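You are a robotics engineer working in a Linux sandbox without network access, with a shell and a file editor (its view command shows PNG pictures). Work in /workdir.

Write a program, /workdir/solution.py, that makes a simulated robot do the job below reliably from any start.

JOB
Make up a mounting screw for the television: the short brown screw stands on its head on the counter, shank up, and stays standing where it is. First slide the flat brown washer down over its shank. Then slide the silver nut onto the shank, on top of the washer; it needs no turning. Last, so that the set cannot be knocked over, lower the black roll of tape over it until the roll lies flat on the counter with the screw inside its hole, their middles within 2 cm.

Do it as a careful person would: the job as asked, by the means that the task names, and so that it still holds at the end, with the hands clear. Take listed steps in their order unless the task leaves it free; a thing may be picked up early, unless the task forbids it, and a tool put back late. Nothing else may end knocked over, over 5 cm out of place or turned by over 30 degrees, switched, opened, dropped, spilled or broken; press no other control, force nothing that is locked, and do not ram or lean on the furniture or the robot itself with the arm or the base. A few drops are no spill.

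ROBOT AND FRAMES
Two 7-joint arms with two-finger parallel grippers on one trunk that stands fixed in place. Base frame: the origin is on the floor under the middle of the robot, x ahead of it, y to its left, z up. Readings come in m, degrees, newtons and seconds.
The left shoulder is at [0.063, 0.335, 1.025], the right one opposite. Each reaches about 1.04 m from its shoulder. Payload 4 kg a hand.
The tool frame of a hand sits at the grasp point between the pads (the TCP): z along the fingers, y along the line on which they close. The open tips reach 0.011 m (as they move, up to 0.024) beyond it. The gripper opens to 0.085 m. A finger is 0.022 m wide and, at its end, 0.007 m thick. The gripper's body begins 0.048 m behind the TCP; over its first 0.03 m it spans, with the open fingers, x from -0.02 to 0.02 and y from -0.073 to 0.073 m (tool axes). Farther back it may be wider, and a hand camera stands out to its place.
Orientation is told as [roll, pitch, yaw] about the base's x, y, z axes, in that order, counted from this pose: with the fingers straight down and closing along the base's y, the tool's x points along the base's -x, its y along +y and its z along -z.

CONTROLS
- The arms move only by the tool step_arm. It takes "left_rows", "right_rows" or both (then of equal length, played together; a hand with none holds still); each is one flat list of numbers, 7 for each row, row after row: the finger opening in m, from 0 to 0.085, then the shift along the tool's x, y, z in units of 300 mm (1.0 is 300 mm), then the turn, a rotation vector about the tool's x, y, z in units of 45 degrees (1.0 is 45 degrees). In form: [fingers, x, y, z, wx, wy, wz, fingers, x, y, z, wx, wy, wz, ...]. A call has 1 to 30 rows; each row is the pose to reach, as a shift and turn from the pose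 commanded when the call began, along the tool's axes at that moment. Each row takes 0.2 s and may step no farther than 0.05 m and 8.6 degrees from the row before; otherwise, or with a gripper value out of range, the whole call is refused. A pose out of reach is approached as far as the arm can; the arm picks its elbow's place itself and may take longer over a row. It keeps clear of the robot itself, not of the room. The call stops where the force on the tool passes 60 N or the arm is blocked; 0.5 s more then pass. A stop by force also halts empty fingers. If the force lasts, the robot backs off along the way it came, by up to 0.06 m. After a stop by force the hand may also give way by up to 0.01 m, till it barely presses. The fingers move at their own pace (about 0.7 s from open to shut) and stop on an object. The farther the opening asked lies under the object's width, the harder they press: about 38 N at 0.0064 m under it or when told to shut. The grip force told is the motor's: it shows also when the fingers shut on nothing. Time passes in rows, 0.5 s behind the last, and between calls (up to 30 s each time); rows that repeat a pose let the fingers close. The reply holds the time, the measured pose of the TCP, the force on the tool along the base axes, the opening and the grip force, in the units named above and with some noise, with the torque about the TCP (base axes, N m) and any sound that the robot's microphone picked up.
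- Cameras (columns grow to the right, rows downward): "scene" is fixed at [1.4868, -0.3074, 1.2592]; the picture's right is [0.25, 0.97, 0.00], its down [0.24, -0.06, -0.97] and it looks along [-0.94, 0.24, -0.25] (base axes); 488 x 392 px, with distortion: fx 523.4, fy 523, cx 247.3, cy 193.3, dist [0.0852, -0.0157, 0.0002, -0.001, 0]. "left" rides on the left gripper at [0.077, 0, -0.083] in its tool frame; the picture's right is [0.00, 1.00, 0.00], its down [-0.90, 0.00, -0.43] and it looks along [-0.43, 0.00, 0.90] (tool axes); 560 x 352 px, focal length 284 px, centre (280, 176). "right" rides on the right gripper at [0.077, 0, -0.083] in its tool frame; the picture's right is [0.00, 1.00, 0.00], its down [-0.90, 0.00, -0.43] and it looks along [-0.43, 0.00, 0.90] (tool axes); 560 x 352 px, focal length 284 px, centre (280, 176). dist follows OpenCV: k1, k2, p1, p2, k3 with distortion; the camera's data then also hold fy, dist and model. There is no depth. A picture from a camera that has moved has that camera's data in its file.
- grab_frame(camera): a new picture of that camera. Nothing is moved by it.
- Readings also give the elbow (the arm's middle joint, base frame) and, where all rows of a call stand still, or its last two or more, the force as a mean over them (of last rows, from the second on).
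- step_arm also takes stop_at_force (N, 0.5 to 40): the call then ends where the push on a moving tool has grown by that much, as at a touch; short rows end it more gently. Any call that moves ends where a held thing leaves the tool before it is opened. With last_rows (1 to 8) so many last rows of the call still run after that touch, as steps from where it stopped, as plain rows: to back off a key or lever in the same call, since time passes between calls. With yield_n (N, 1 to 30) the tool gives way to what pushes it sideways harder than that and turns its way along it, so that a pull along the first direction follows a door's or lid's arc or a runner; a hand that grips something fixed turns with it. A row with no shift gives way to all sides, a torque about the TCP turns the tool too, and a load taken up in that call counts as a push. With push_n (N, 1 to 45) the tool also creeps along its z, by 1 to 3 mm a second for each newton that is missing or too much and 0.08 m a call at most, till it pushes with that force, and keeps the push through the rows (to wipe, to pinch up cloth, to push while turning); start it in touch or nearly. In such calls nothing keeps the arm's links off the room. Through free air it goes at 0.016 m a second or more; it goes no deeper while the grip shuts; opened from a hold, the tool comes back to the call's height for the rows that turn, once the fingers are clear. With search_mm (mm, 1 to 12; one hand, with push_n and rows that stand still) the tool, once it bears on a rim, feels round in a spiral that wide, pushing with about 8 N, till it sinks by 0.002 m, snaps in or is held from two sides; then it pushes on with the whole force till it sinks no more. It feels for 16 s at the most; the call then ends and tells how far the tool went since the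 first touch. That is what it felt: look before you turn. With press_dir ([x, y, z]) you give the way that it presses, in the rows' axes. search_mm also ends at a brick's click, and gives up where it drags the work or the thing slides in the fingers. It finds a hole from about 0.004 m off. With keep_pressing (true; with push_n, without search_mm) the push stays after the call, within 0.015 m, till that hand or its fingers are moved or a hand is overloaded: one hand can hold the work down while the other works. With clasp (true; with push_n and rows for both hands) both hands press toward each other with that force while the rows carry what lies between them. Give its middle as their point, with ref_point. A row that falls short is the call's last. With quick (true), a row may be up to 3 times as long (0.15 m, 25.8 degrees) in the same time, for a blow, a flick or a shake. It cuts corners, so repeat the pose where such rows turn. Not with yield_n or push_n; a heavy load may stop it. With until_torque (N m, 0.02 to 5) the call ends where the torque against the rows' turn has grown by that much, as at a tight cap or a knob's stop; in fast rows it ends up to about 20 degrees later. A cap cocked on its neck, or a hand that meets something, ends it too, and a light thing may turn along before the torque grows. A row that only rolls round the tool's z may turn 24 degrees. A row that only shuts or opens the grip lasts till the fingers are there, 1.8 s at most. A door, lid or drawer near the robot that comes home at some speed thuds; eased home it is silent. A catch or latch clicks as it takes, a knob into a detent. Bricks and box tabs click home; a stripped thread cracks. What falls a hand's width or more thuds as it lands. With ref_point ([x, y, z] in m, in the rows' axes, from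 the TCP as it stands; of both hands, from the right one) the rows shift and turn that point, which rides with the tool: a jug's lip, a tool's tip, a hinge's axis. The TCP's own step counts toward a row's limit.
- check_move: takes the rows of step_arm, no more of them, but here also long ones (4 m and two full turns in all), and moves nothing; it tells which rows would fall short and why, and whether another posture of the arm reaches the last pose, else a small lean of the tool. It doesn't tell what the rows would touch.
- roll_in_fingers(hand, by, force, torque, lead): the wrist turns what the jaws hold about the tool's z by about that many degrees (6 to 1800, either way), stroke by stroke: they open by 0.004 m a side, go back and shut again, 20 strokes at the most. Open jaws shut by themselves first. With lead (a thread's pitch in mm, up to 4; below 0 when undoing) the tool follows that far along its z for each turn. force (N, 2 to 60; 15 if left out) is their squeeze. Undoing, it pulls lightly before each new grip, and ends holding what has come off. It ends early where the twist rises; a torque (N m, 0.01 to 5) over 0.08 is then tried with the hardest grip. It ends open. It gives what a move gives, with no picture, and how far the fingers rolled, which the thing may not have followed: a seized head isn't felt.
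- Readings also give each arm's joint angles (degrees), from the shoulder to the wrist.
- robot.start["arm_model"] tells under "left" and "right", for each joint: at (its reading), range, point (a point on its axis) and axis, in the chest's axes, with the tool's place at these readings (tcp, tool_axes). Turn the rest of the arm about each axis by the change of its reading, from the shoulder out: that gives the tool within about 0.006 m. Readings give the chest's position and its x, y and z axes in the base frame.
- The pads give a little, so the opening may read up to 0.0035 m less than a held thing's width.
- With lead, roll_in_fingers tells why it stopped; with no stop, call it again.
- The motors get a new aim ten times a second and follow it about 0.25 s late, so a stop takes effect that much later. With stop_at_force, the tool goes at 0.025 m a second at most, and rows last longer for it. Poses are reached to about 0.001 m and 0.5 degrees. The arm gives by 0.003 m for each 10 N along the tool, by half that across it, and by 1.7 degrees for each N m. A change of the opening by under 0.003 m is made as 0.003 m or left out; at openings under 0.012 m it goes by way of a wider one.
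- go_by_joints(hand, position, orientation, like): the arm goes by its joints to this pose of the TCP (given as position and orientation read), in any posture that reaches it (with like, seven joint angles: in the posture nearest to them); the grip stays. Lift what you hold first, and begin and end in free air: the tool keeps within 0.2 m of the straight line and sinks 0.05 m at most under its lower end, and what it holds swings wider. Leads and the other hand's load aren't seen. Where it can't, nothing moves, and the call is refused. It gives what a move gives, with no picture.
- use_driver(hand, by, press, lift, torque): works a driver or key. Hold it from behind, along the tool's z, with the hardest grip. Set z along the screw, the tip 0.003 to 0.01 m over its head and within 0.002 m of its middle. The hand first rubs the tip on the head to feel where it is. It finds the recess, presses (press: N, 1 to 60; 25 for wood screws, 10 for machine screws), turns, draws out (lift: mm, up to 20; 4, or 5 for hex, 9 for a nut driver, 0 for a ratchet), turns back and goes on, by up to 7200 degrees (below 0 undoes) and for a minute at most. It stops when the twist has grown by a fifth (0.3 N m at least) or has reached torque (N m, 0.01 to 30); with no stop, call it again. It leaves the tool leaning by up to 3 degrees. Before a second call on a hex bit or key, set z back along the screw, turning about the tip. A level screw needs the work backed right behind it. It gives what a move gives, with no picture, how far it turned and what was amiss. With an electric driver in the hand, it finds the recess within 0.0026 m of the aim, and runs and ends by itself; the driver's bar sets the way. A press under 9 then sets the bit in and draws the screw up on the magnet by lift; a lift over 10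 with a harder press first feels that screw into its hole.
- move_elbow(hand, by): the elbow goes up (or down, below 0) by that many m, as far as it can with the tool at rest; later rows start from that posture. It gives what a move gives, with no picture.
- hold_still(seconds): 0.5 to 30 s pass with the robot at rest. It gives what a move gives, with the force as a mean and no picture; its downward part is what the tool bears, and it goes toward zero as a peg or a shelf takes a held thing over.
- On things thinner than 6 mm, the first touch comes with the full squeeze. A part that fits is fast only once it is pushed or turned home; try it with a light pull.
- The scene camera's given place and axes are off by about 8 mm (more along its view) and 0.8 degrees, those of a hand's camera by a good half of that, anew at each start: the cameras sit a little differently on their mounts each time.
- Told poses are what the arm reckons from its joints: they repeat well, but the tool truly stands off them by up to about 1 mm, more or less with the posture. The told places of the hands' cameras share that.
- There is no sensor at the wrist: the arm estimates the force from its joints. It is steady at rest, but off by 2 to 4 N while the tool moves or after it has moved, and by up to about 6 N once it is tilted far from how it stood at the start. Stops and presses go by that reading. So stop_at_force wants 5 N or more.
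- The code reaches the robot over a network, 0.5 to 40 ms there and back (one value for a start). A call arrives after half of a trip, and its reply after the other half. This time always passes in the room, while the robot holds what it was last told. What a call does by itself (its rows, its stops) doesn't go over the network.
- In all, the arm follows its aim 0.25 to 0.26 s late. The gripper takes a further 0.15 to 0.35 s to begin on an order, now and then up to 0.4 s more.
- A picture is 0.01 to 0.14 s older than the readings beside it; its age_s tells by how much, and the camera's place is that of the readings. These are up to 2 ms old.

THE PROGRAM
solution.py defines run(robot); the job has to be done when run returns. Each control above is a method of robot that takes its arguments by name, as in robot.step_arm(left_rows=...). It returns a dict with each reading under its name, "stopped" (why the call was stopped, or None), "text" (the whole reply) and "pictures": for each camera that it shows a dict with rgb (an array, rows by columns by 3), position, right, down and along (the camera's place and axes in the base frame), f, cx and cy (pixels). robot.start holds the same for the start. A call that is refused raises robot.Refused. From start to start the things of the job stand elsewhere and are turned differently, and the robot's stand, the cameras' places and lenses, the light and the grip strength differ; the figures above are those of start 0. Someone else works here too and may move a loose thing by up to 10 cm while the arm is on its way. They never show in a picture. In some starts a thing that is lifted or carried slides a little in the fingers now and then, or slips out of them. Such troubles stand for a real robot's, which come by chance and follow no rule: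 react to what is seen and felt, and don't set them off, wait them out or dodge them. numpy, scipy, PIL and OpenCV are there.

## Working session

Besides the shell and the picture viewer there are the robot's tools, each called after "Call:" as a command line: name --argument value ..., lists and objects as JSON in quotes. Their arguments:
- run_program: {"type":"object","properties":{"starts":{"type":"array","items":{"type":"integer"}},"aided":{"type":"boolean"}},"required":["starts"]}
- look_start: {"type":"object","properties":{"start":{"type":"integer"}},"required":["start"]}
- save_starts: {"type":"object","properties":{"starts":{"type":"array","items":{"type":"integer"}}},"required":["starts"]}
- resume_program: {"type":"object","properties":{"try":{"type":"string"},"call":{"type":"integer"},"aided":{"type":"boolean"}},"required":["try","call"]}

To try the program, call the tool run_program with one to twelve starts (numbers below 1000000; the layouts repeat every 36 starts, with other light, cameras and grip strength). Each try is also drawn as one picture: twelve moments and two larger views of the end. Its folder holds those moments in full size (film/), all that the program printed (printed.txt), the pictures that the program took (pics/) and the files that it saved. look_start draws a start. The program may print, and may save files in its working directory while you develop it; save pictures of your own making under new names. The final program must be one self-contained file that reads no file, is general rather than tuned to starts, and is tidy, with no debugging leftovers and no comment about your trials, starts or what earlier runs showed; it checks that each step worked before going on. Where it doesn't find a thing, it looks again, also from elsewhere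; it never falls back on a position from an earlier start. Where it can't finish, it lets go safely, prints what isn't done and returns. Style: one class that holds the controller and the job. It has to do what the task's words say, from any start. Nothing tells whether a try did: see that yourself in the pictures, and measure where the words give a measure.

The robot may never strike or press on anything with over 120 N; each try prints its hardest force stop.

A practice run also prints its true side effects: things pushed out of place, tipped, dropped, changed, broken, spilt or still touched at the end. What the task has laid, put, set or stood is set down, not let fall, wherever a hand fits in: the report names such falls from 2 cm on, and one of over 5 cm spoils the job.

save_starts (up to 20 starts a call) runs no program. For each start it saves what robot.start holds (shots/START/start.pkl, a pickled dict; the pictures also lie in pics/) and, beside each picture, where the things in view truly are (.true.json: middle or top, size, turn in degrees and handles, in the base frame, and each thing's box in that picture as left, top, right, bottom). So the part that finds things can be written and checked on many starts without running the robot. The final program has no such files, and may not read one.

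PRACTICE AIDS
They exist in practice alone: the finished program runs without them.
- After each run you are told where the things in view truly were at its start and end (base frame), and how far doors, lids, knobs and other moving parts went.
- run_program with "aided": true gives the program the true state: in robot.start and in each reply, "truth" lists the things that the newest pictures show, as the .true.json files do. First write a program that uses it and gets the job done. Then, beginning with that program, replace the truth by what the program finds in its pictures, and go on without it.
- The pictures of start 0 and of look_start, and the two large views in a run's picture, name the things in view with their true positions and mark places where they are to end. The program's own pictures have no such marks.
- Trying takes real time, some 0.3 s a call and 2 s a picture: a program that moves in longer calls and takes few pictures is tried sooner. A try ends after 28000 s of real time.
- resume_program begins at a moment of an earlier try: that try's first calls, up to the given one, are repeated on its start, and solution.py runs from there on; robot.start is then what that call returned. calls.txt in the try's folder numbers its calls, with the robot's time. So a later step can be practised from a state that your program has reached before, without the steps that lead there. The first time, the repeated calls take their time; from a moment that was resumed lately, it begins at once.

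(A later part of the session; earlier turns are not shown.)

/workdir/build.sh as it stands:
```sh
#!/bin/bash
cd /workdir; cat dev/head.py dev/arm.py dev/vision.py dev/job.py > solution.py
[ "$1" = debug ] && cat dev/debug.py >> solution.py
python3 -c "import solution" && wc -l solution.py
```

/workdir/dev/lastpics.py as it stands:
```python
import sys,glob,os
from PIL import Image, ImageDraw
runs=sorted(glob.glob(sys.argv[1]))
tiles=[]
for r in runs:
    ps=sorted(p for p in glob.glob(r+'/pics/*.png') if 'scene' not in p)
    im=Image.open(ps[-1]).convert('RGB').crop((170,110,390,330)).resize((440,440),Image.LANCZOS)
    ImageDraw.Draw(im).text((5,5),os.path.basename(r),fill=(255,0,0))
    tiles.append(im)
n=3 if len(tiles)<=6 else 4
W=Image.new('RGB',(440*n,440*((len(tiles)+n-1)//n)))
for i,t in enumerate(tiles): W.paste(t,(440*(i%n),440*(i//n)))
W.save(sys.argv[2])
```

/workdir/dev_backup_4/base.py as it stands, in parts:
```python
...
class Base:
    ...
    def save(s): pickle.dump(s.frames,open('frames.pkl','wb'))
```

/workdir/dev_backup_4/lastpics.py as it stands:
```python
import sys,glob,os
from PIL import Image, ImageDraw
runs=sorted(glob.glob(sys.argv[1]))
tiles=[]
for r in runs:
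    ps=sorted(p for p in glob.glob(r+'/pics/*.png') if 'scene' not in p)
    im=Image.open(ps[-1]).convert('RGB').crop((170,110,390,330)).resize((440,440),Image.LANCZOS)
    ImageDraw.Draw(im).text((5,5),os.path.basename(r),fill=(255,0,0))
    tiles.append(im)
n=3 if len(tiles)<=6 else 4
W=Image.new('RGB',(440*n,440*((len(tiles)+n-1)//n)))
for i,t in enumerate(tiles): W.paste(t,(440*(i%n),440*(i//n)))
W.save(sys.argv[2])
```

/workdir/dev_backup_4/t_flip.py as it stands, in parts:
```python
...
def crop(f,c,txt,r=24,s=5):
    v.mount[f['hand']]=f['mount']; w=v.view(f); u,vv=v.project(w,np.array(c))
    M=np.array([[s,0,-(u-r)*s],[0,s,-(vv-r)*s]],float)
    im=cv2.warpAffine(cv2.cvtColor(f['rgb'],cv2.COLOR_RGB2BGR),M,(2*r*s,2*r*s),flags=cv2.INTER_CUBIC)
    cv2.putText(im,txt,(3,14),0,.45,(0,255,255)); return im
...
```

View /tmp/last045.png

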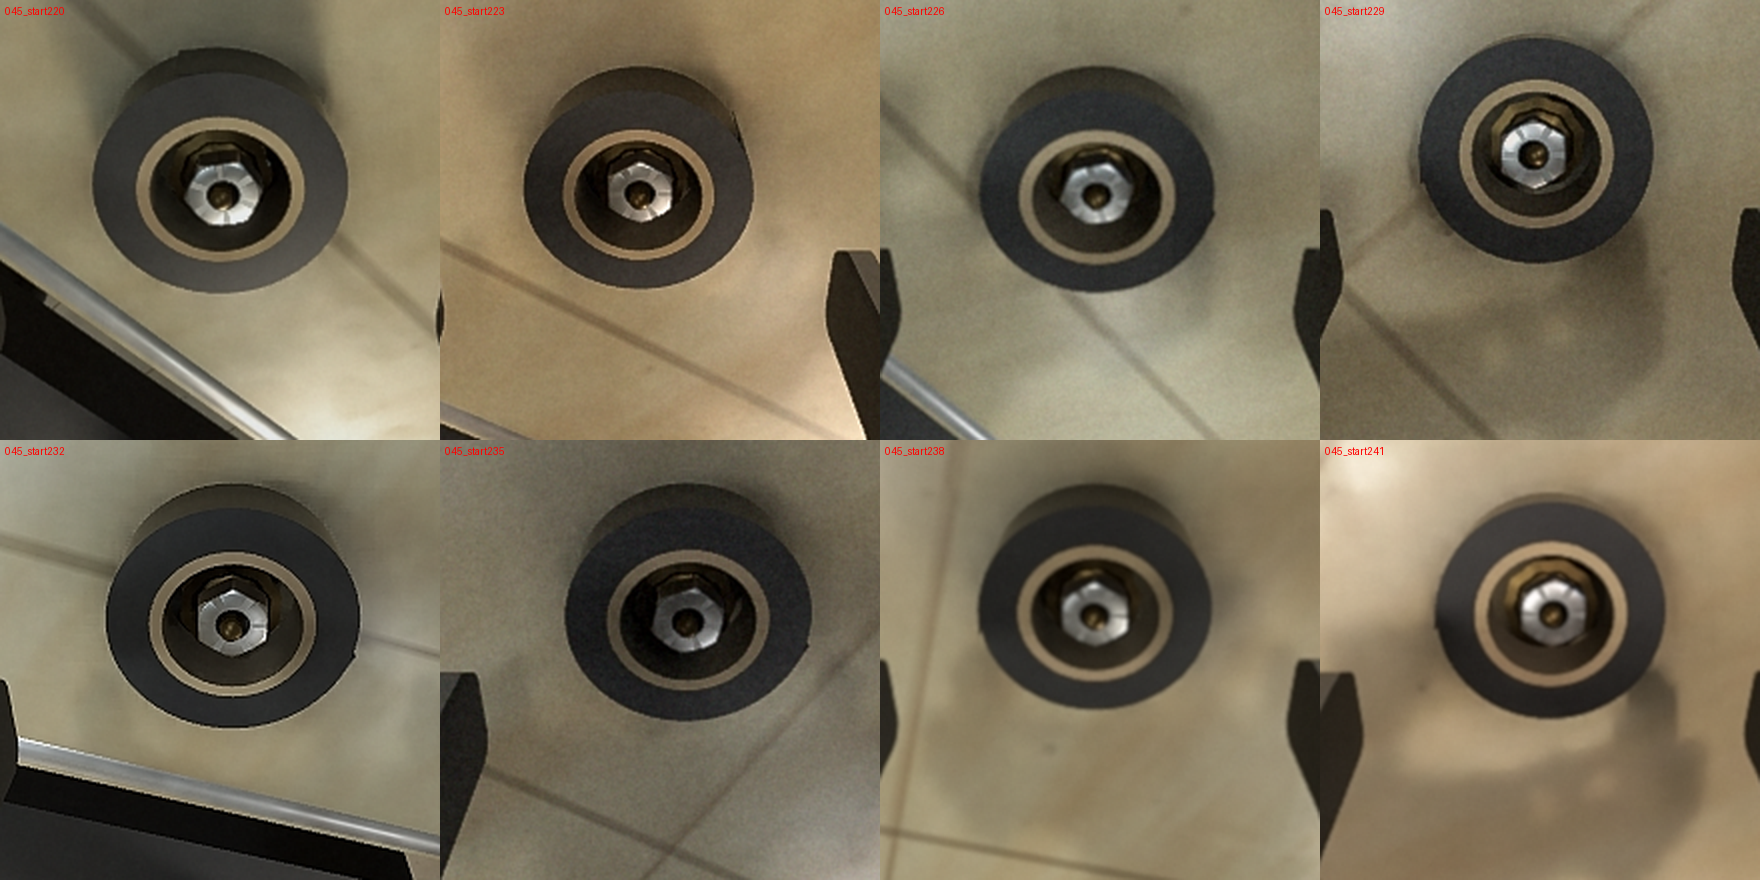

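Call:
run_program --starts '[1026,1027,1028,1030,1031,1032,1033,1034,1035,1036,1037,1038]'

```text
start 1026: the program ran to its end; ended at 198 s after 146 calls; force stops 0; side effects: none; picture: runs/046_start1026/film.png
truly, at the start (base frame, m): tube washer middle [0.633, 0.027, 0.901], turned -155.0 degrees; tube screw middle [0.569, -0.259, 0.911], turned -90.0 degrees; nut middle [0.605, -0.361, 0.904], turned -4.0 degrees; insulating tape middle [0.817, -0.308, 0.909], turned -79.0 degrees; counter front strip top [0.51, -0.025, 0.9], turned -90.0 degrees; lid middle [0.59, -0.655, 1.11], turned -90.0 degrees
truly, at the end (base frame, m): nut middle [0.571, -0.259, 0.913], turned 8.0 degrees; insulating tape middle [0.571, -0.258, 0.909], turned -63.0 degrees; counter front strip top [0.51, -0.025, 0.9], turned -90.0 degrees; enamel mug middle [0.47, -0.655, 0.94], turned 180.0 degrees; lid middle [0.59, -0.655, 1.11], turned -90.0 degrees; water bottle middle [0.59, -0.655, 1.006], turned -90.0 degrees
tape: it slipped out of the fingers
Done: washer and nut are on the screw, and the tape lies round it.

start 1027: the program ran to its end; ended at 415 s after 294 calls; force stops 0; side effects: none; picture: runs/046_start1027/film.png
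truly, at the start (base frame, m): tube washer middle [0.443, 0.282, 0.901], turned -90.0 degrees; tube screw middle [0.537, -0.036, 0.911], turned -90.0 degrees; nut middle [0.511, -0.077, 0.904], turned -108.0 degrees; insulating tape middle [0.66, -0.228, 0.909], turned -3.0 degrees; counter front strip top [0.51, 0.075, 0.9], turned -90.0 degrees; lid middle [0.59, -0.555, 1.11], turned -90.0 degrees; enamel mug middle [0.47, -0.555, 0.94], turned 180.0 degrees; water bottle middle [0.59, -0.555, 1.006], turned -90.0 degrees
truly, at the end (base frame, m): tube washer middle [0.54, -0.039, 0.908], turned -110.0 degrees; tube screw middle [0.54, -0.039, 0.911], turned -87.0 degrees; nut middle [0.54, -0.039, 0.913], turned -98.0 degrees; insulating tape middle [0.54, -0.038, 0.909], turned 17.0 degrees; counter front strip top [0.51, 0.075, 0.9], turned -90.0 degrees; enamel mug middle [0.47, -0.555, 0.94], turned 180.0 degrees; lid middle [0.59, -0.555, 1.11], turned -90.0 degrees; kettle lid middle [0.478, -0.705, 1.037], turned 180.0 degrees; water bottle middle [0.59, -0.555, 1.006], turned -90.0 degrees; stove kettle middle [0.495, -0.705, 1.012], turned 180.0 degrees
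washer: it slipped out of the fingers
washer: it slipped out of the fingers
nut: it does not go over the shank
Done: washer and nut are on the screw, and the tape lies round it.

start 1028: the program ran to its end; ended at 221 s after 162 calls; force stops 0; side effects: none; picture: runs/046_start1028/film.png
truly, at the start (base frame, m): tube washer middle [0.424, 0.304, 0.901], turned -180.0 degrees; tube screw middle [0.49, 0.222, 0.911], turned -90.0 degrees; nut middle [0.428, -0.343, 0.904], turned -158.0 degrees; insulating tape middle [0.853, -0.298, 0.909], turned 86.0 degrees; counter front strip top [0.51, 0.025, 0.9], turned -90.0 degrees; lid middle [0.59, -0.605, 1.11], turned -90.0 degrees
truly, at the end (base frame, m): tube washer middle [0.492, 0.221, 0.908], turned -180.0 degrees; tube screw middle [0.492, 0.221, 0.911], turned -91.0 degrees; nut middle [0.491, 0.222, 0.913], turned -127.0 degrees; insulating tape middle [0.49, 0.22, 0.909], turned 135.0 degrees; counter front strip top [0.51, 0.025, 0.9], turned -90.0 degrees; lid middle [0.59, -0.605, 1.11], turned -90.0 degrees; enamel mug middle [0.47, -0.605, 0.94], turned 180.0 degrees; water bottle middle [0.59, -0.605, 1.006], turned -90.0 degrees; kettle lid middle [0.478, -0.755, 1.037], turned 180.0 degrees
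Done: washer and nut are on the screw, and the tape lies round it.

start 1030: the program ran to its end; ended at 185 s after 130 calls; force stops 0; side effects: none; picture: runs/046_start1030/film.png
truly, at the start (base frame, m): tube washer middle [0.496, -0.082, 0.901], turned -83.0 degrees; tube screw middle [0.614, -0.185, 0.911], turned -90.0 degrees; nut middle [0.671, -0.195, 0.904], turned -39.0 degrees; insulating tape middle [0.783, -0.177, 0.909], turned -162.0 degrees; counter front strip top [0.56, 0.025, 0.9], turned -90.0 degrees; enamel mug middle [0.52, -0.605, 0.94], turned 180.0 degrees; water bottle middle [0.64, -0.605, 1.006], turned -90.0 degrees; stove kettle middle [0.545, -0.755, 1.012], turned 180.0 degrees
truly, at the end (base frame, m): nut middle [0.615, -0.184, 0.913], turned -45.0 degrees; insulating tape middle [0.614, -0.184, 0.909], turned -159.0 degrees; counter front strip top [0.56, 0.025, 0.9], turned -90.0 degrees
Done: washer and nut are on the screw, and the tape lies round it.

start 1031: the program ran to its end; ended at 237 s after 167 calls; force stops 0; side effects: none; picture: runs/046_start1031/film.png
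truly, at the start (base frame, m): tube washer middle [0.587, -0.093, 0.901], turned 147.0 degrees; tube screw middle [0.559, -0.037, 0.911], turned -90.0 degrees; nut middle [0.496, -0.255, 0.904], turned -15.0 degrees; insulating tape middle [0.662, -0.37, 0.909], turned -92.0 degrees; counter front strip top [0.46, 0.025, 0.9], turned -90.0 degrees; enamel mug middle [0.42, -0.605, 0.94], turned -180.0 degrees; water bottle middle [0.54, -0.605, 1.006], turned -90.0 degrees; black rag middle [0.854, 0.103, 0.91], its own corners [[0.698, 0.119, 0.903], [0.847, -0.045, 0.903], [1.013, 0.11, 0.901], [0.853, 0.154, 0.908]], 60% lying open; cross-head screwdriver middle [0.826, 0.28, 0.913], turned 16.0 degrees; steel parts dish middle [0.7, -0.55, 0.921], turned -90.0 degrees; flat screwdriver middle [0.777, 0.387, 0.912], turned 32.0 degrees
truly, at the end (base frame, m): tube washer middle [0.56, -0.037, 0.908], turned 163.0 degrees; tube screw middle [0.56, -0.036, 0.911], turned -93.0 degrees; nut middle [0.56, -0.036, 0.913], turned 31.0 degrees; insulating tape middle [0.56, -0.037, 0.909], turned -58.0 degrees; counter front strip top [0.46, 0.025, 0.9], turned -90.0 degrees
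washer: it slipped out of the fingers
Done: washer and nut are on the screw, and the tape lies round it.

start 1032: the program ran to its end; ended at 193 s after 142 calls; force stops 0; side effects: none; picture: runs/046_start1032/film.png
truly, at the start (base frame, m): tube washer middle [0.541, 0.166, 0.901], turned -33.0 degrees; tube screw middle [0.417, 0.138, 0.911], turned -90.0 degrees; nut middle [0.449, -0.388, 0.904], turned -146.0 degrees; insulating tape middle [0.757, -0.234, 0.909], turned -83.0 degrees; counter front strip top [0.51, -0.025, 0.9], turned -90.0 degrees
truly, at the end (base frame, m): tube washer middle [0.418, 0.138, 0.908], turned -42.0 degrees; tube screw middle [0.418, 0.138, 0.911], turned -89.0 degrees; nut middle [0.418, 0.138, 0.913], turned -67.0 degrees; insulating tape middle [0.418, 0.138, 0.909], turned -38.0 degrees; counter front strip top [0.51, -0.025, 0.9], turned -90.0 degrees; lid middle [0.59, -0.655, 1.11], turned -90.0 degrees; enamel mug middle [0.47, -0.655, 0.94], turned 180.0 degrees; water bottle middle [0.59, -0.655, 1.006], turned -90.0 degrees
Done: washer and nut are on the screw, and the tape lies round it.

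start 1033: the program ran to its end; ended at 208 s after 160 calls; force stops 0; side effects: none; picture: runs/046_start1033/film.png
truly, at the start (base frame, m): tube washer middle [0.625, 0.063, 0.901], turned 64.0 degrees; tube screw middle [0.578, 0.171, 0.911], turned -90.0 degrees; nut middle [0.523, 0.031, 0.904], turned 67.0 degrees; insulating tape middle [0.853, -0.173, 0.909], turned -163.0 degrees; counter front strip top [0.51, 0.025, 0.9], turned -90.0 degrees
truly, at the end (base frame, m): tube washer middle [0.58, 0.171, 0.908], turned 82.0 degrees; tube screw middle [0.58, 0.171, 0.911], turned -89.0 degrees; nut middle [0.58, 0.17, 0.913], turned 103.0 degrees; insulating tape middle [0.58, 0.171, 0.909], turned -130.0 degrees; counter front strip top [0.51, 0.025, 0.9], turned -90.0 degrees; enamel mug middle [0.47, -0.605, 0.94], turned 180.0 degrees; lid middle [0.59, -0.605, 1.11], turned -90.0 degrees; water bottle middle [0.59, -0.605, 1.006], turned -90.0 degrees
Done: washer and nut are on the screw, and the tape lies round it.

start 1034: the program ran to its end; ended at 193 s after 140 calls; force stops 0; side effects: none; picture: runs/046_start1034/film.png
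truly, at the start (base frame, m): tube washer middle [0.488, 0.165, 0.901], turned 51.0 degrees; tube screw middle [0.562, -0.027, 0.911], turned -90.0 degrees; nut middle [0.545, -0.179, 0.904], turned -128.0 degrees; insulating tape middle [0.786, -0.221, 0.909], turned 129.0 degrees; counter front strip top [0.51, 0.025, 0.9], turned -90.0 degrees; enamel mug middle [0.47, -0.605, 0.94], turned 180.0 degrees; cross-head screwdriver middle [0.876, 0.28, 0.913], turned 16.0 degrees; water bottle middle [0.59, -0.605, 1.006], turned -90.0 degrees; flat screwdriver middle [0.827, 0.387, 0.912], turned 32.0 degrees
truly, at the end (base frame, m): tube washer middle [0.564, -0.026, 0.908], turned 44.0 degrees; nut middle [0.564, -0.027, 0.913], turned -88.0 degrees; insulating tape middle [0.564, -0.027, 0.909], turned 152.0 degrees; counter front strip top [0.51, 0.025, 0.9], turned -90.0 degrees; enamel mug middle [0.47, -0.605, 0.94], turned 180.0 degrees; water bottle middle [0.59, -0.605, 1.006], turned -90.0 degrees
Done: washer and nut are on the screw, and the tape lies round it.

start 1035: the program ran to its end; ended at 215 s after 160 calls; force stops 0; side effects: none; picture: runs/046_start1035/film.png
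truly, at the start (base frame, m): tube washer middle [0.555, 0.251, 0.901], turned -31.0 degrees; tube screw middle [0.572, 0.171, 0.911], turned -90.0 degrees; nut middle [0.467, -0.234, 0.904], turned -141.0 degrees; insulating tape middle [0.821, -0.191, 0.909], turned 78.0 degrees; counter front strip top [0.51, 0.025, 0.9], turned -90.0 degrees
truly, at the end (base frame, m): tube washer middle [0.573, 0.17, 0.908], turned -30.0 degrees; tube screw middle [0.573, 0.171, 0.911], turned -91.0 degrees; nut middle [0.573, 0.171, 0.913], turned -78.0 degrees; insulating tape middle [0.572, 0.171, 0.909], turned 112.0 degrees; counter front strip top [0.51, 0.025, 0.9], turned -90.0 degrees; enamel mug middle [0.47, -0.605, 0.94], turned 180.0 degrees; lid middle [0.59, -0.605, 1.11], turned -90.0 degrees; water bottle middle [0.59, -0.605, 1.006], turned -90.0 degrees
Done: washer and nut are on the screw, and the tape lies round it.

start 1036: the program ran to its end; ended at 420 s after 287 calls; force stops 0; side effects: none; picture: runs/046_start1036/film.png
truly, at the start (base frame, m): tube washer middle [0.496, 0.193, 0.901], turned 119.0 degrees; tube screw middle [0.588, -0.069, 0.911], turned -90.0 degrees; nut middle [0.458, -0.117, 0.904], turned -179.0 degrees; insulating tape middle [0.652, -0.249, 0.909], turned 53.0 degrees; counter front strip top [0.51, 0.025, 0.9], turned -90.0 degrees
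truly, at the end (base frame, m): tube washer middle [0.588, -0.069, 0.908], turned 98.0 degrees; tube screw middle [0.588, -0.069, 0.911], turned -90.0 degrees; nut middle [0.589, -0.07, 0.913], turned -157.0 degrees; insulating tape middle [0.59, -0.069, 0.909], turned 71.0 degrees; counter front strip top [0.51, 0.025, 0.9], turned -90.0 degrees
washer: it slipped out of the fingers
washer: it had to be laid flat
Done: washer and nut are on the screw, and the tape lies round it.

start 1037: the program ran to its end; ended at 239 s after 165 calls; force stops 0; side effects: none; picture: runs/046_start1037/film.png
truly, at the start (base frame, m): tube washer middle [0.607, 0.05, 0.901], turned -126.0 degrees; tube screw middle [0.501, 0.22, 0.911], turned -90.0 degrees; nut middle [0.53, -0.249, 0.904], turned -61.0 degrees; insulating tape middle [0.844, -0.121, 0.909], turned -142.0 degrees; counter front strip top [0.51, 0.025, 0.9], turned -90.0 degrees
truly, at the end (base frame, m): tube washer middle [0.502, 0.22, 0.908], turned -121.0 degrees; tube screw middle [0.501, 0.22, 0.911], turned -91.0 degrees; insulating tape middle [0.503, 0.221, 0.909], turned -107.0 degrees; counter front strip top [0.51, 0.025, 0.9], turned -90.0 degrees; lid middle [0.59, -0.605, 1.11], turned -90.0 degrees; water bottle middle [0.59, -0.605, 1.006], turned -90.0 degrees
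Done: washer and nut are on the screw, and the tape lies round it.

start 1038: the program ran to its end; ended at 276 s after 190 calls; force stops 0; side effects: nut tipped; picture: runs/046_start1038/film.png
truly, at the start (base frame, m): tube washer middle [0.56, 0.303, 0.901], turned -180.0 degrees; tube screw middle [0.454, -0.11, 0.911], turned -90.0 degrees; nut middle [0.44, -0.293, 0.904], turned -160.0 degrees; insulating tape middle [0.836, -0.204, 0.909], turned -14.0 degrees; counter front strip top [0.51, -0.025, 0.9], turned -90.0 degrees
truly, at the end (base frame, m): tube washer middle [0.454, -0.111, 0.908], turned 146.0 degrees; tube screw middle [0.454, -0.11, 0.911], turned -88.0 degrees; insulating tape middle [0.454, -0.11, 0.909], turned 7.0 degrees; counter front strip top [0.51, -0.025, 0.9], turned -90.0 degrees
nut: it slipped out of the fingers
Done: washer and nut are on the screw, and the tape lies round it.
```

```bash
cd /workdir && cp solution.py solution_candidate3.py && python3 dev/lastpics.py 'runs/046_*' /tmp/last046.png; python3 dev/lastpics.py 'runs/043_*' /tmp/last043.png; ls runs/046_start1027/pics | grep png | tr '\n' ' '
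```

```text
000_left.png 000_right.png 000_scene.png 013_right.png 018_left.png 022_left.png 025_left.png 029_left.png 032_left.png 036_left.png 039_left.png 043_left.png 046_left.png 051_left.png 055_left.png 070_left.png 078_left.png 082_left.png 087_left.png 092_left.png 095_left.png 100_left.png 106_left.png 109_left.png 112_left.png 119_left.png 127_left.png 130_left.png 135_left.png 140_left.png 143_left.png 148_left.png 153_left.png 156_left.png 159_left.png 166_left.png 170_left.png 179_left.png 182_left.png 185_left.png 192_left.png 196_left.png 202_left.png 209_left.png 218_left.png 226_left.png 233_left.png 247_left.png 250_left.png 253_left.png 259_left.png 264_left.png 272_left.png 277_right.png 280_right.png 283_right.png 286_right.png 289_right.png 292_right.png 296_right.png 299_right.png 302_right.png 306_right.png 309_right.png 316_right.png 320_right.png 328_right.png 331_right.png 
```

View /tmp/last046.png

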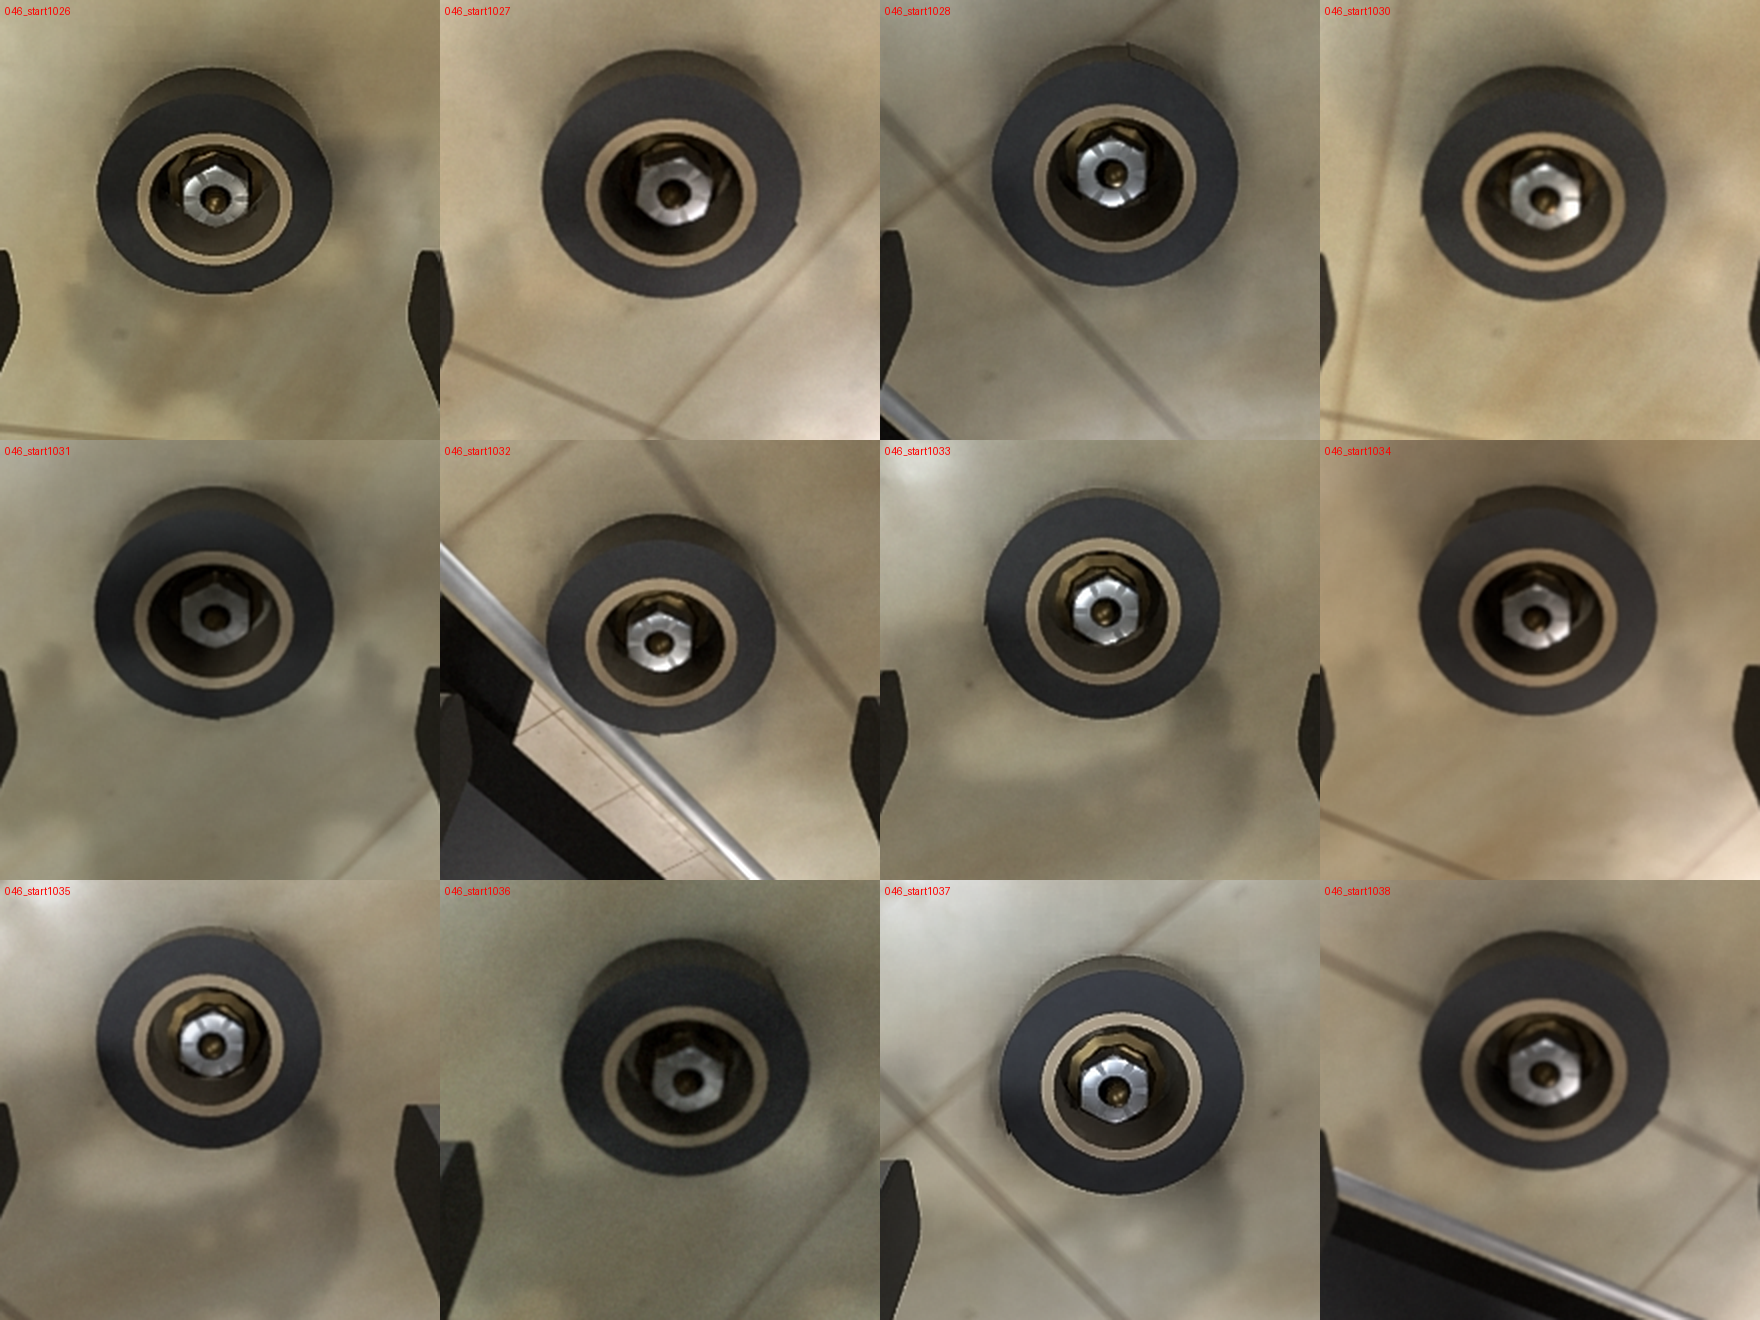

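View /tmp/last043.png

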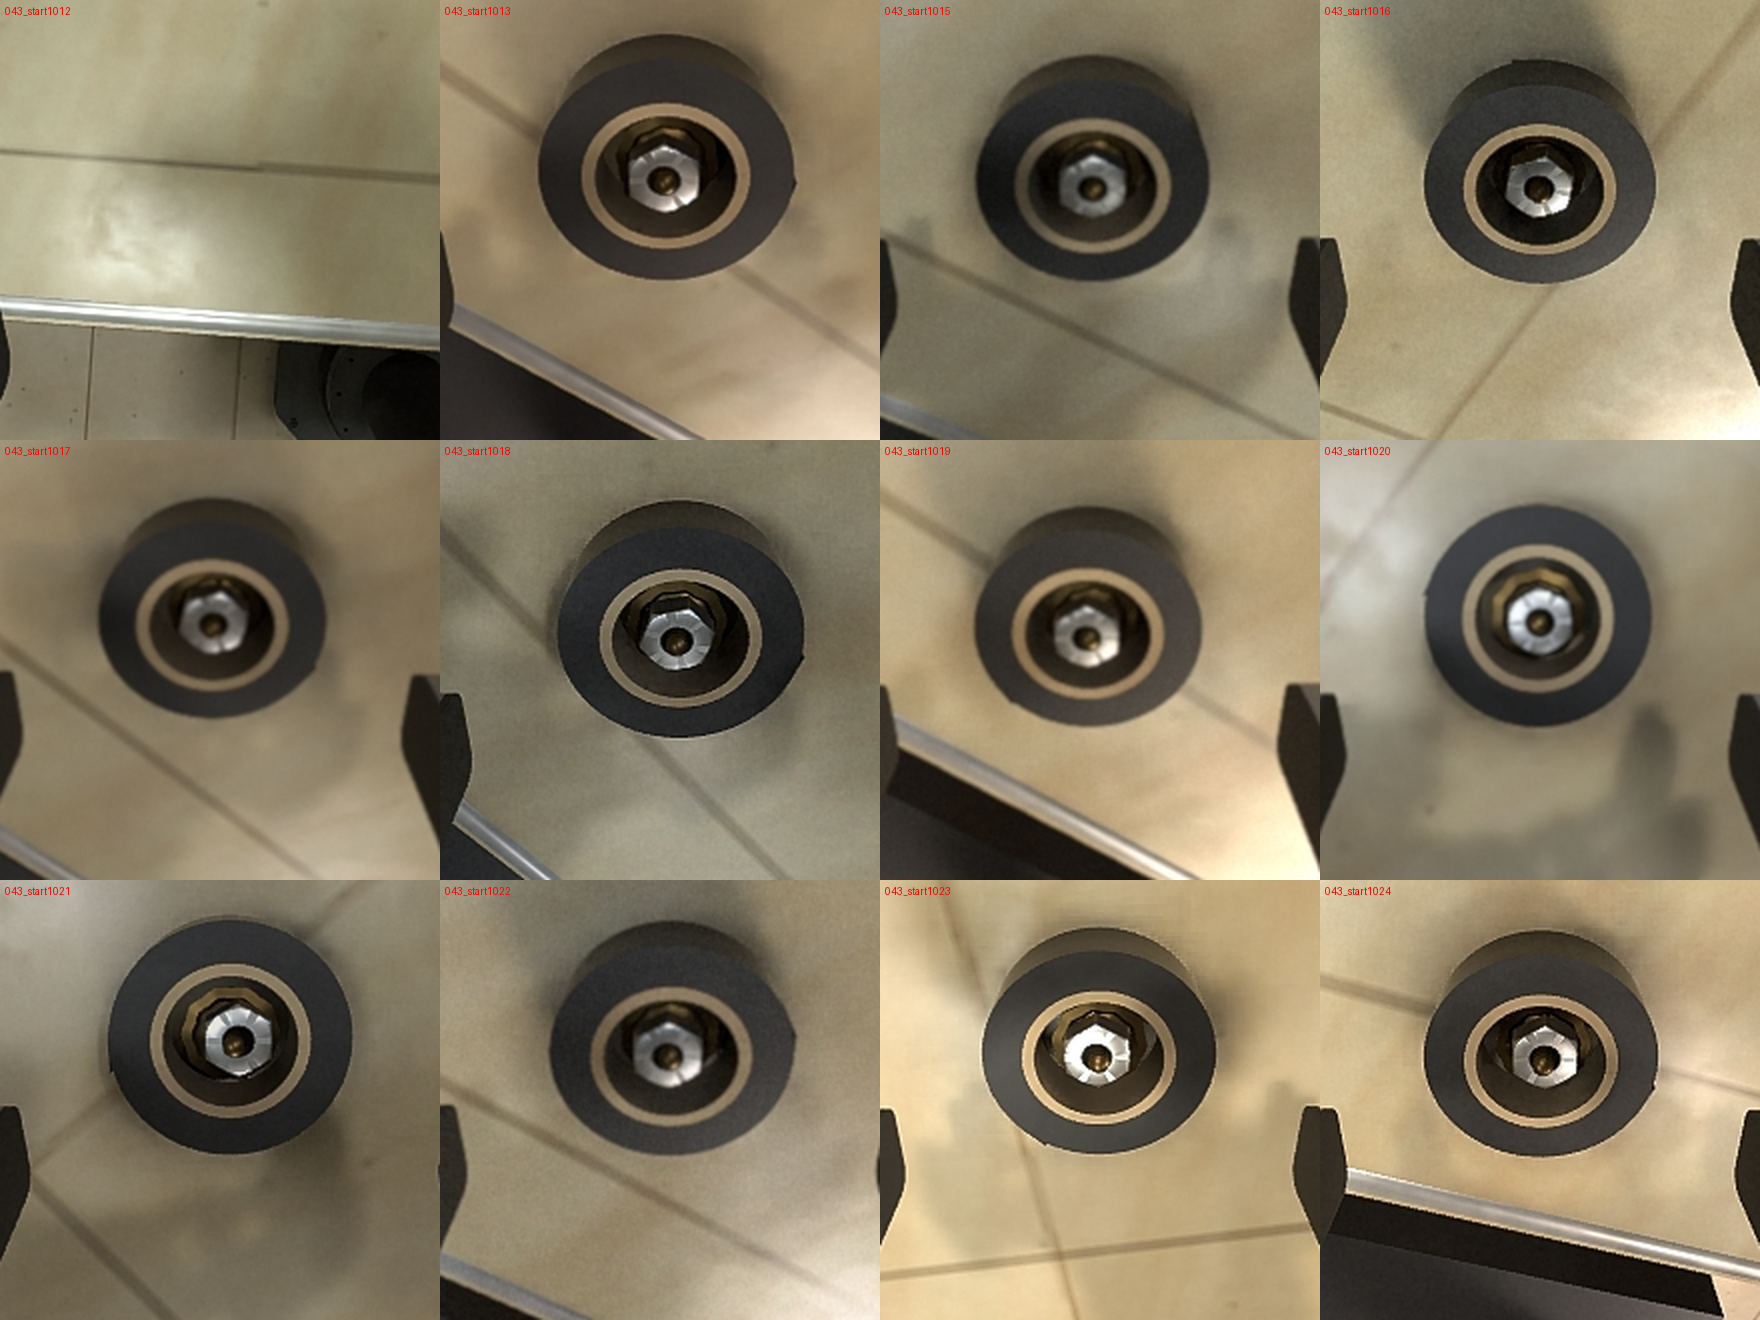

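```bash
cd /workdir && python3 - <<'E'
from PIL import Image, ImageDraw
ns='179 182 185 192 196 202 209 218 226 233 247 250 253 259 264 272'.split()
W=Image.new('RGB',(440*4,440*4))
for i,n in enumerate(ns):
    im=Image.open(f'runs/046_start1027/pics/{n}_left.png').convert('RGB').crop((170,110,390,330)).resize((440,440),Image.LANCZOS)
    ImageDraw.Draw(im).text((5,5),n,fill=(255,0,0)); W.paste(im,(440*(i%4),440*(i//4)))
W.save('/tmp/m1027.png')
E
sed -n 155,235p runs/046_start1027/calls.txt | cut -c1-130 | tr '\n' ';'
```

```text
155 248.6 s hold_still;156 248.6 s grab_frame;157 250.2 s step_arm;158 252.0 s step_arm;159 252.7 s step_arm;160 254.8 s step_arm;161 255.8 s hold_still;162 255.9 s grab_frame;163 257.0 s step_arm;164 258.0 s step_arm;165 259.0 s hold_still;166 259.0 s grab_frame;167 260.6 s step_arm;168 262.3 s step_arm;169 263.3 s step_arm;170 264.0 s step_arm;171 265.0 s hold_still;172 265.1 s grab_frame;173 267.0 s step_arm;174 268.7 s step_arm;175 269.6 s step_arm;176 270.4 s step_arm;177 271.4 s hold_still;178 271.4 s grab_frame;179 273.2 s step_arm;180 274.9 s step_arm;181 277.0 s step_arm;182 278.3 s step_arm;183 279.9 s step_arm;184 280.6 s step_arm;185 281.6 s hold_still;186 281.6 s grab_frame;187 283.4 s step_arm;188 285.1 s step_arm;189 287.3 s step_arm;190 288.6 s step_arm;191 290.1 s step_arm;192 290.9 s step_arm;193 291.9 s hold_still;194 291.9 s grab_frame;195 293.7 s step_arm;196 295.4 s step_arm;197 296.3 s step_arm;198 297.1 s step_arm;199 298.1 s hold_still;200 298.1 s grab_frame;201 299.9 s step_arm;202 301.6 s step_arm;203 303.9 s step_arm;204 305.4 s step_arm;205 306.9 s step_arm;206 307.8 s step_arm;207 308.8 s step_arm;208 312.7 s step_arm;209 314.6 s step_arm;210 315.6 s step_arm;211 317.0 s step_arm;212 318.0 s hold_still;213 318.1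 s grab_frame;214 319.8 s step_arm;215 320.8 s hold_still;216 320.9 s grab_frame;217 322.5 s step_arm;218 323.6 s hold_still;219 323.6 s grab_frame;220 325.1 s step_arm;221 327.0 s step_arm;222 327.7 s step_arm;223 329.9 s step_arm;224 330.9 s hold_still;225 330.9 s grab_frame;226 332.1 s step_arm;227 333.0 s step_arm;228 334.0 s hold_still;229 334.1 s grab_frame;230 335.8 s step_arm;231 337.6 s step_arm;232 340.0 s step_arm;233 341.9 s step_arm;234 342.9 s step_arm;235 344.1 s step_arm;
```

View /tmp/m1027.png

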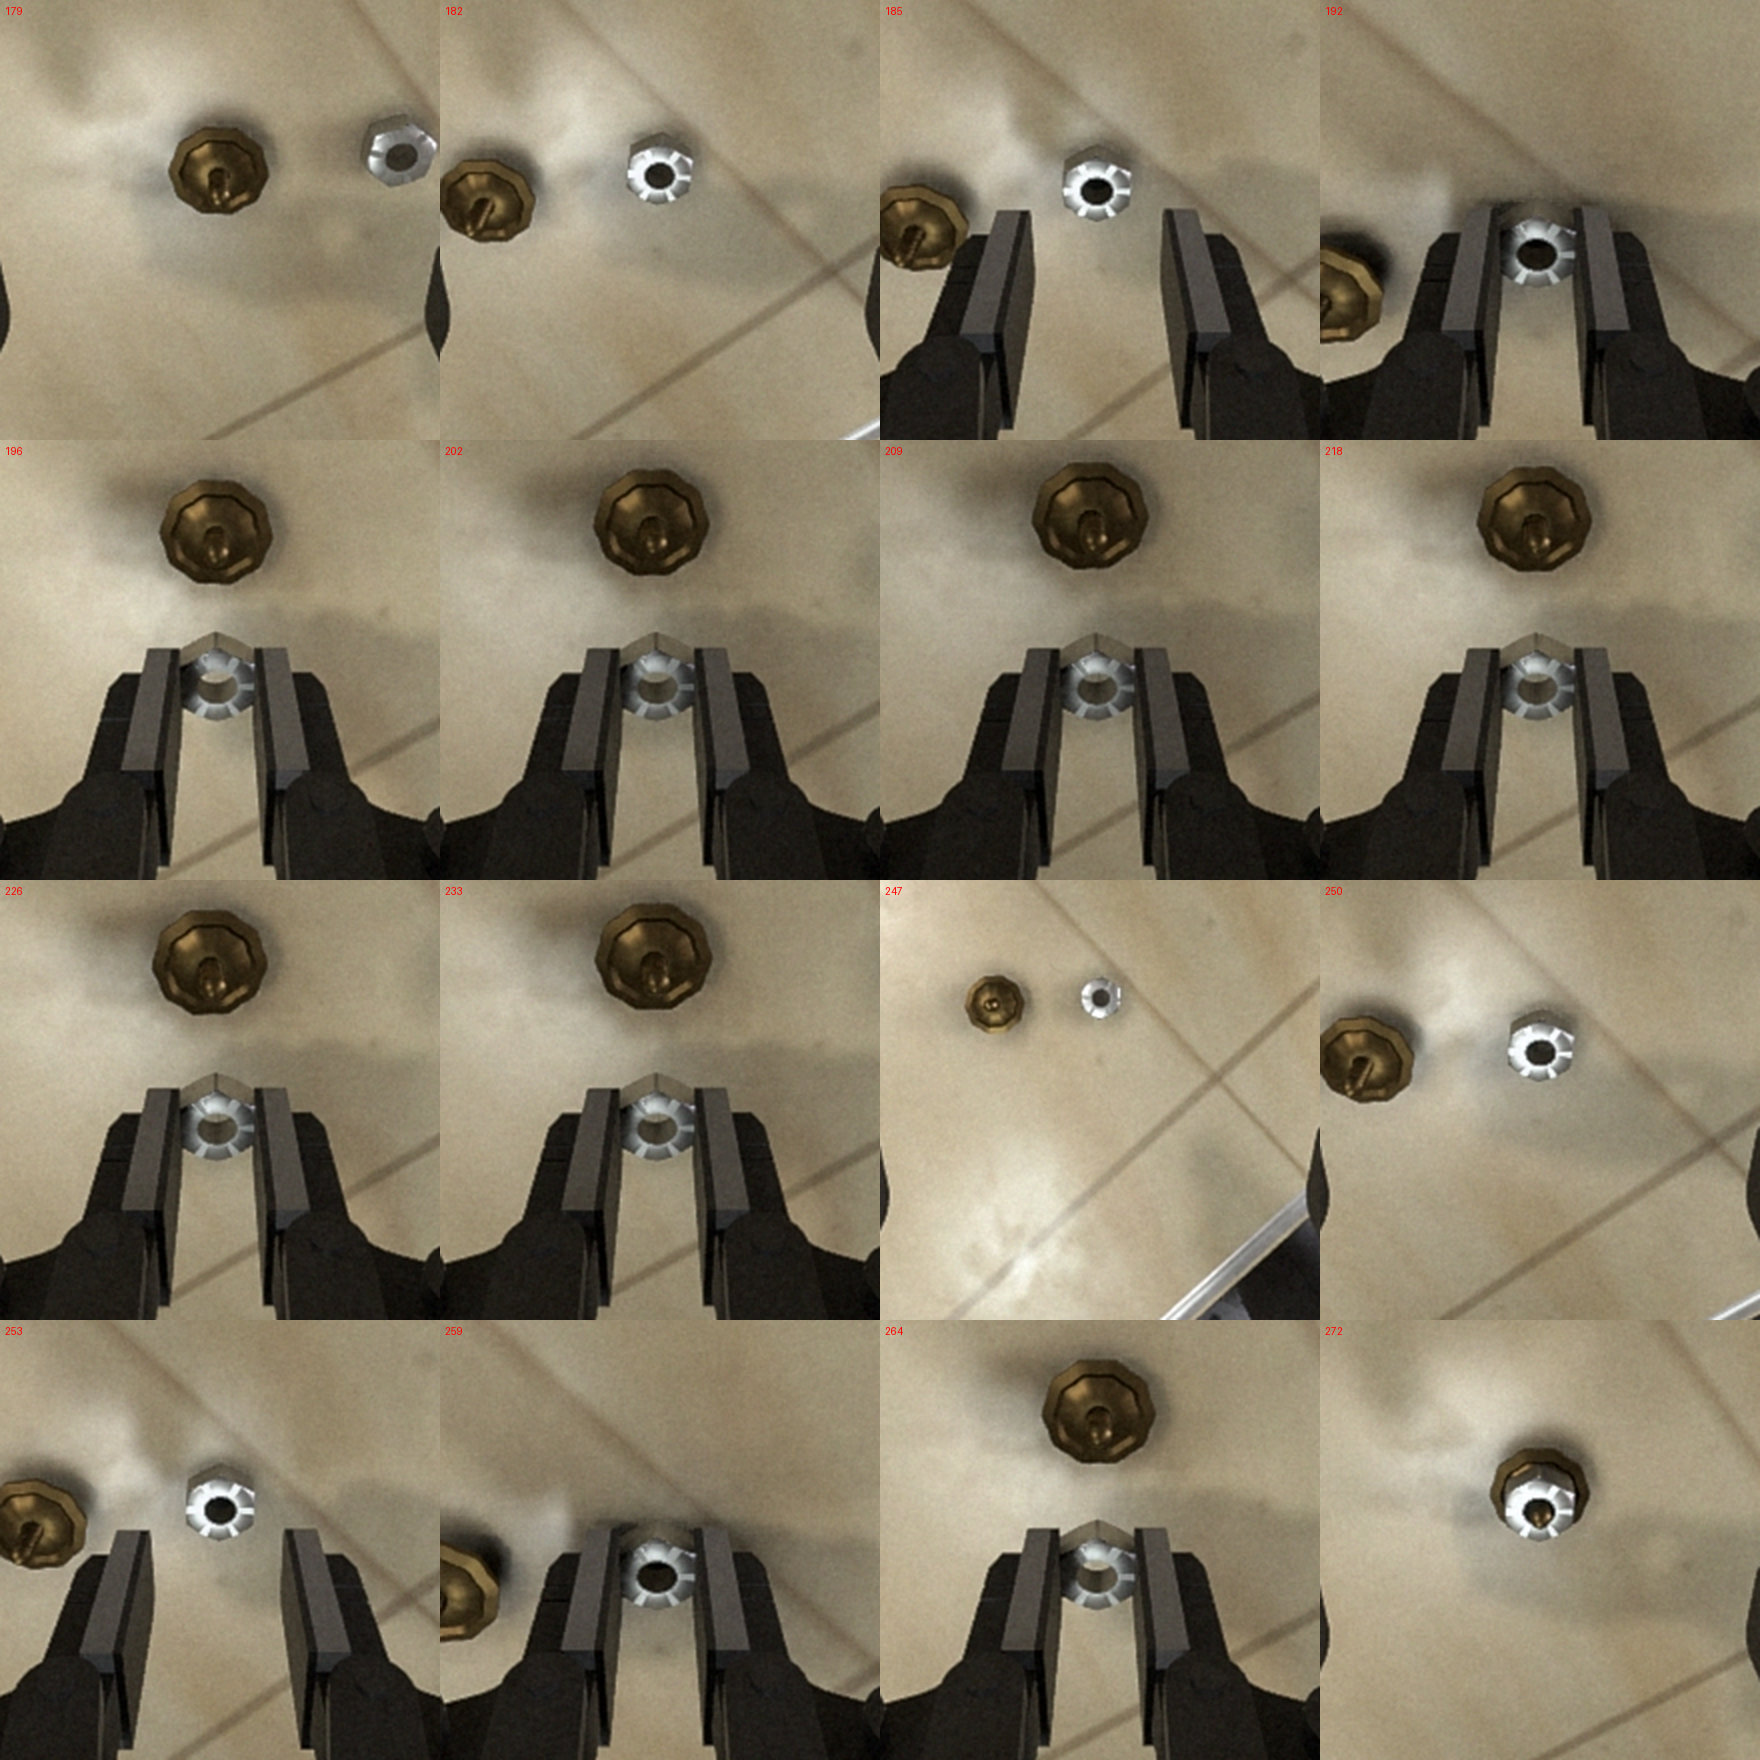

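```bash
cd /workdir && ./build.sh debug
```

```text
1023 solution.py
```

Call:
run_program --starts '[1027]' --aided true

```text
start 1027: the program ran to its end; ended at 215 s after 155 calls; force stops 0; side effects: none; picture: runs/047_start1027/film.png
truly, at the start (base frame, m): tube washer middle [0.443, 0.282, 0.901], turned -90.0 degrees; tube screw middle [0.537, -0.036, 0.911], turned -90.0 degrees; nut middle [0.511, -0.077, 0.904], turned -108.0 degrees; insulating tape middle [0.66, -0.228, 0.909], turned -3.0 degrees; counter front strip top [0.51, 0.075, 0.9], turned -90.0 degrees; lid middle [0.59, -0.555, 1.11], turned -90.0 degrees; enamel mug middle [0.47, -0.555, 0.94], turned 180.0 degrees; water bottle middle [0.59, -0.555, 1.006], turned -90.0 degrees
truly, at the end (base frame, m): tube washer middle [0.539, -0.037, 0.908], turned -110.0 degrees; tube screw middle [0.539, -0.037, 0.911], turned -90.0 degrees; nut middle [0.539, -0.037, 0.913], turned -98.0 degrees; insulating tape middle [0.539, -0.037, 0.909], turned 19.0 degrees; counter front strip top [0.51, 0.075, 0.9], turned -90.0 degrees; enamel mug middle [0.47, -0.555, 0.94], turned 180.0 degrees; lid middle [0.59, -0.555, 1.11], turned -90.0 degrees; kettle lid middle [0.478, -0.705, 1.037], turned 180.0 degrees; water bottle middle [0.59, -0.555, 1.006], turned -90.0 degrees; stove kettle middle [0.495, -0.705, 1.012], turned 180.0 degrees
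Done: washer and nut are on the screw, and the tape lies round it.
```

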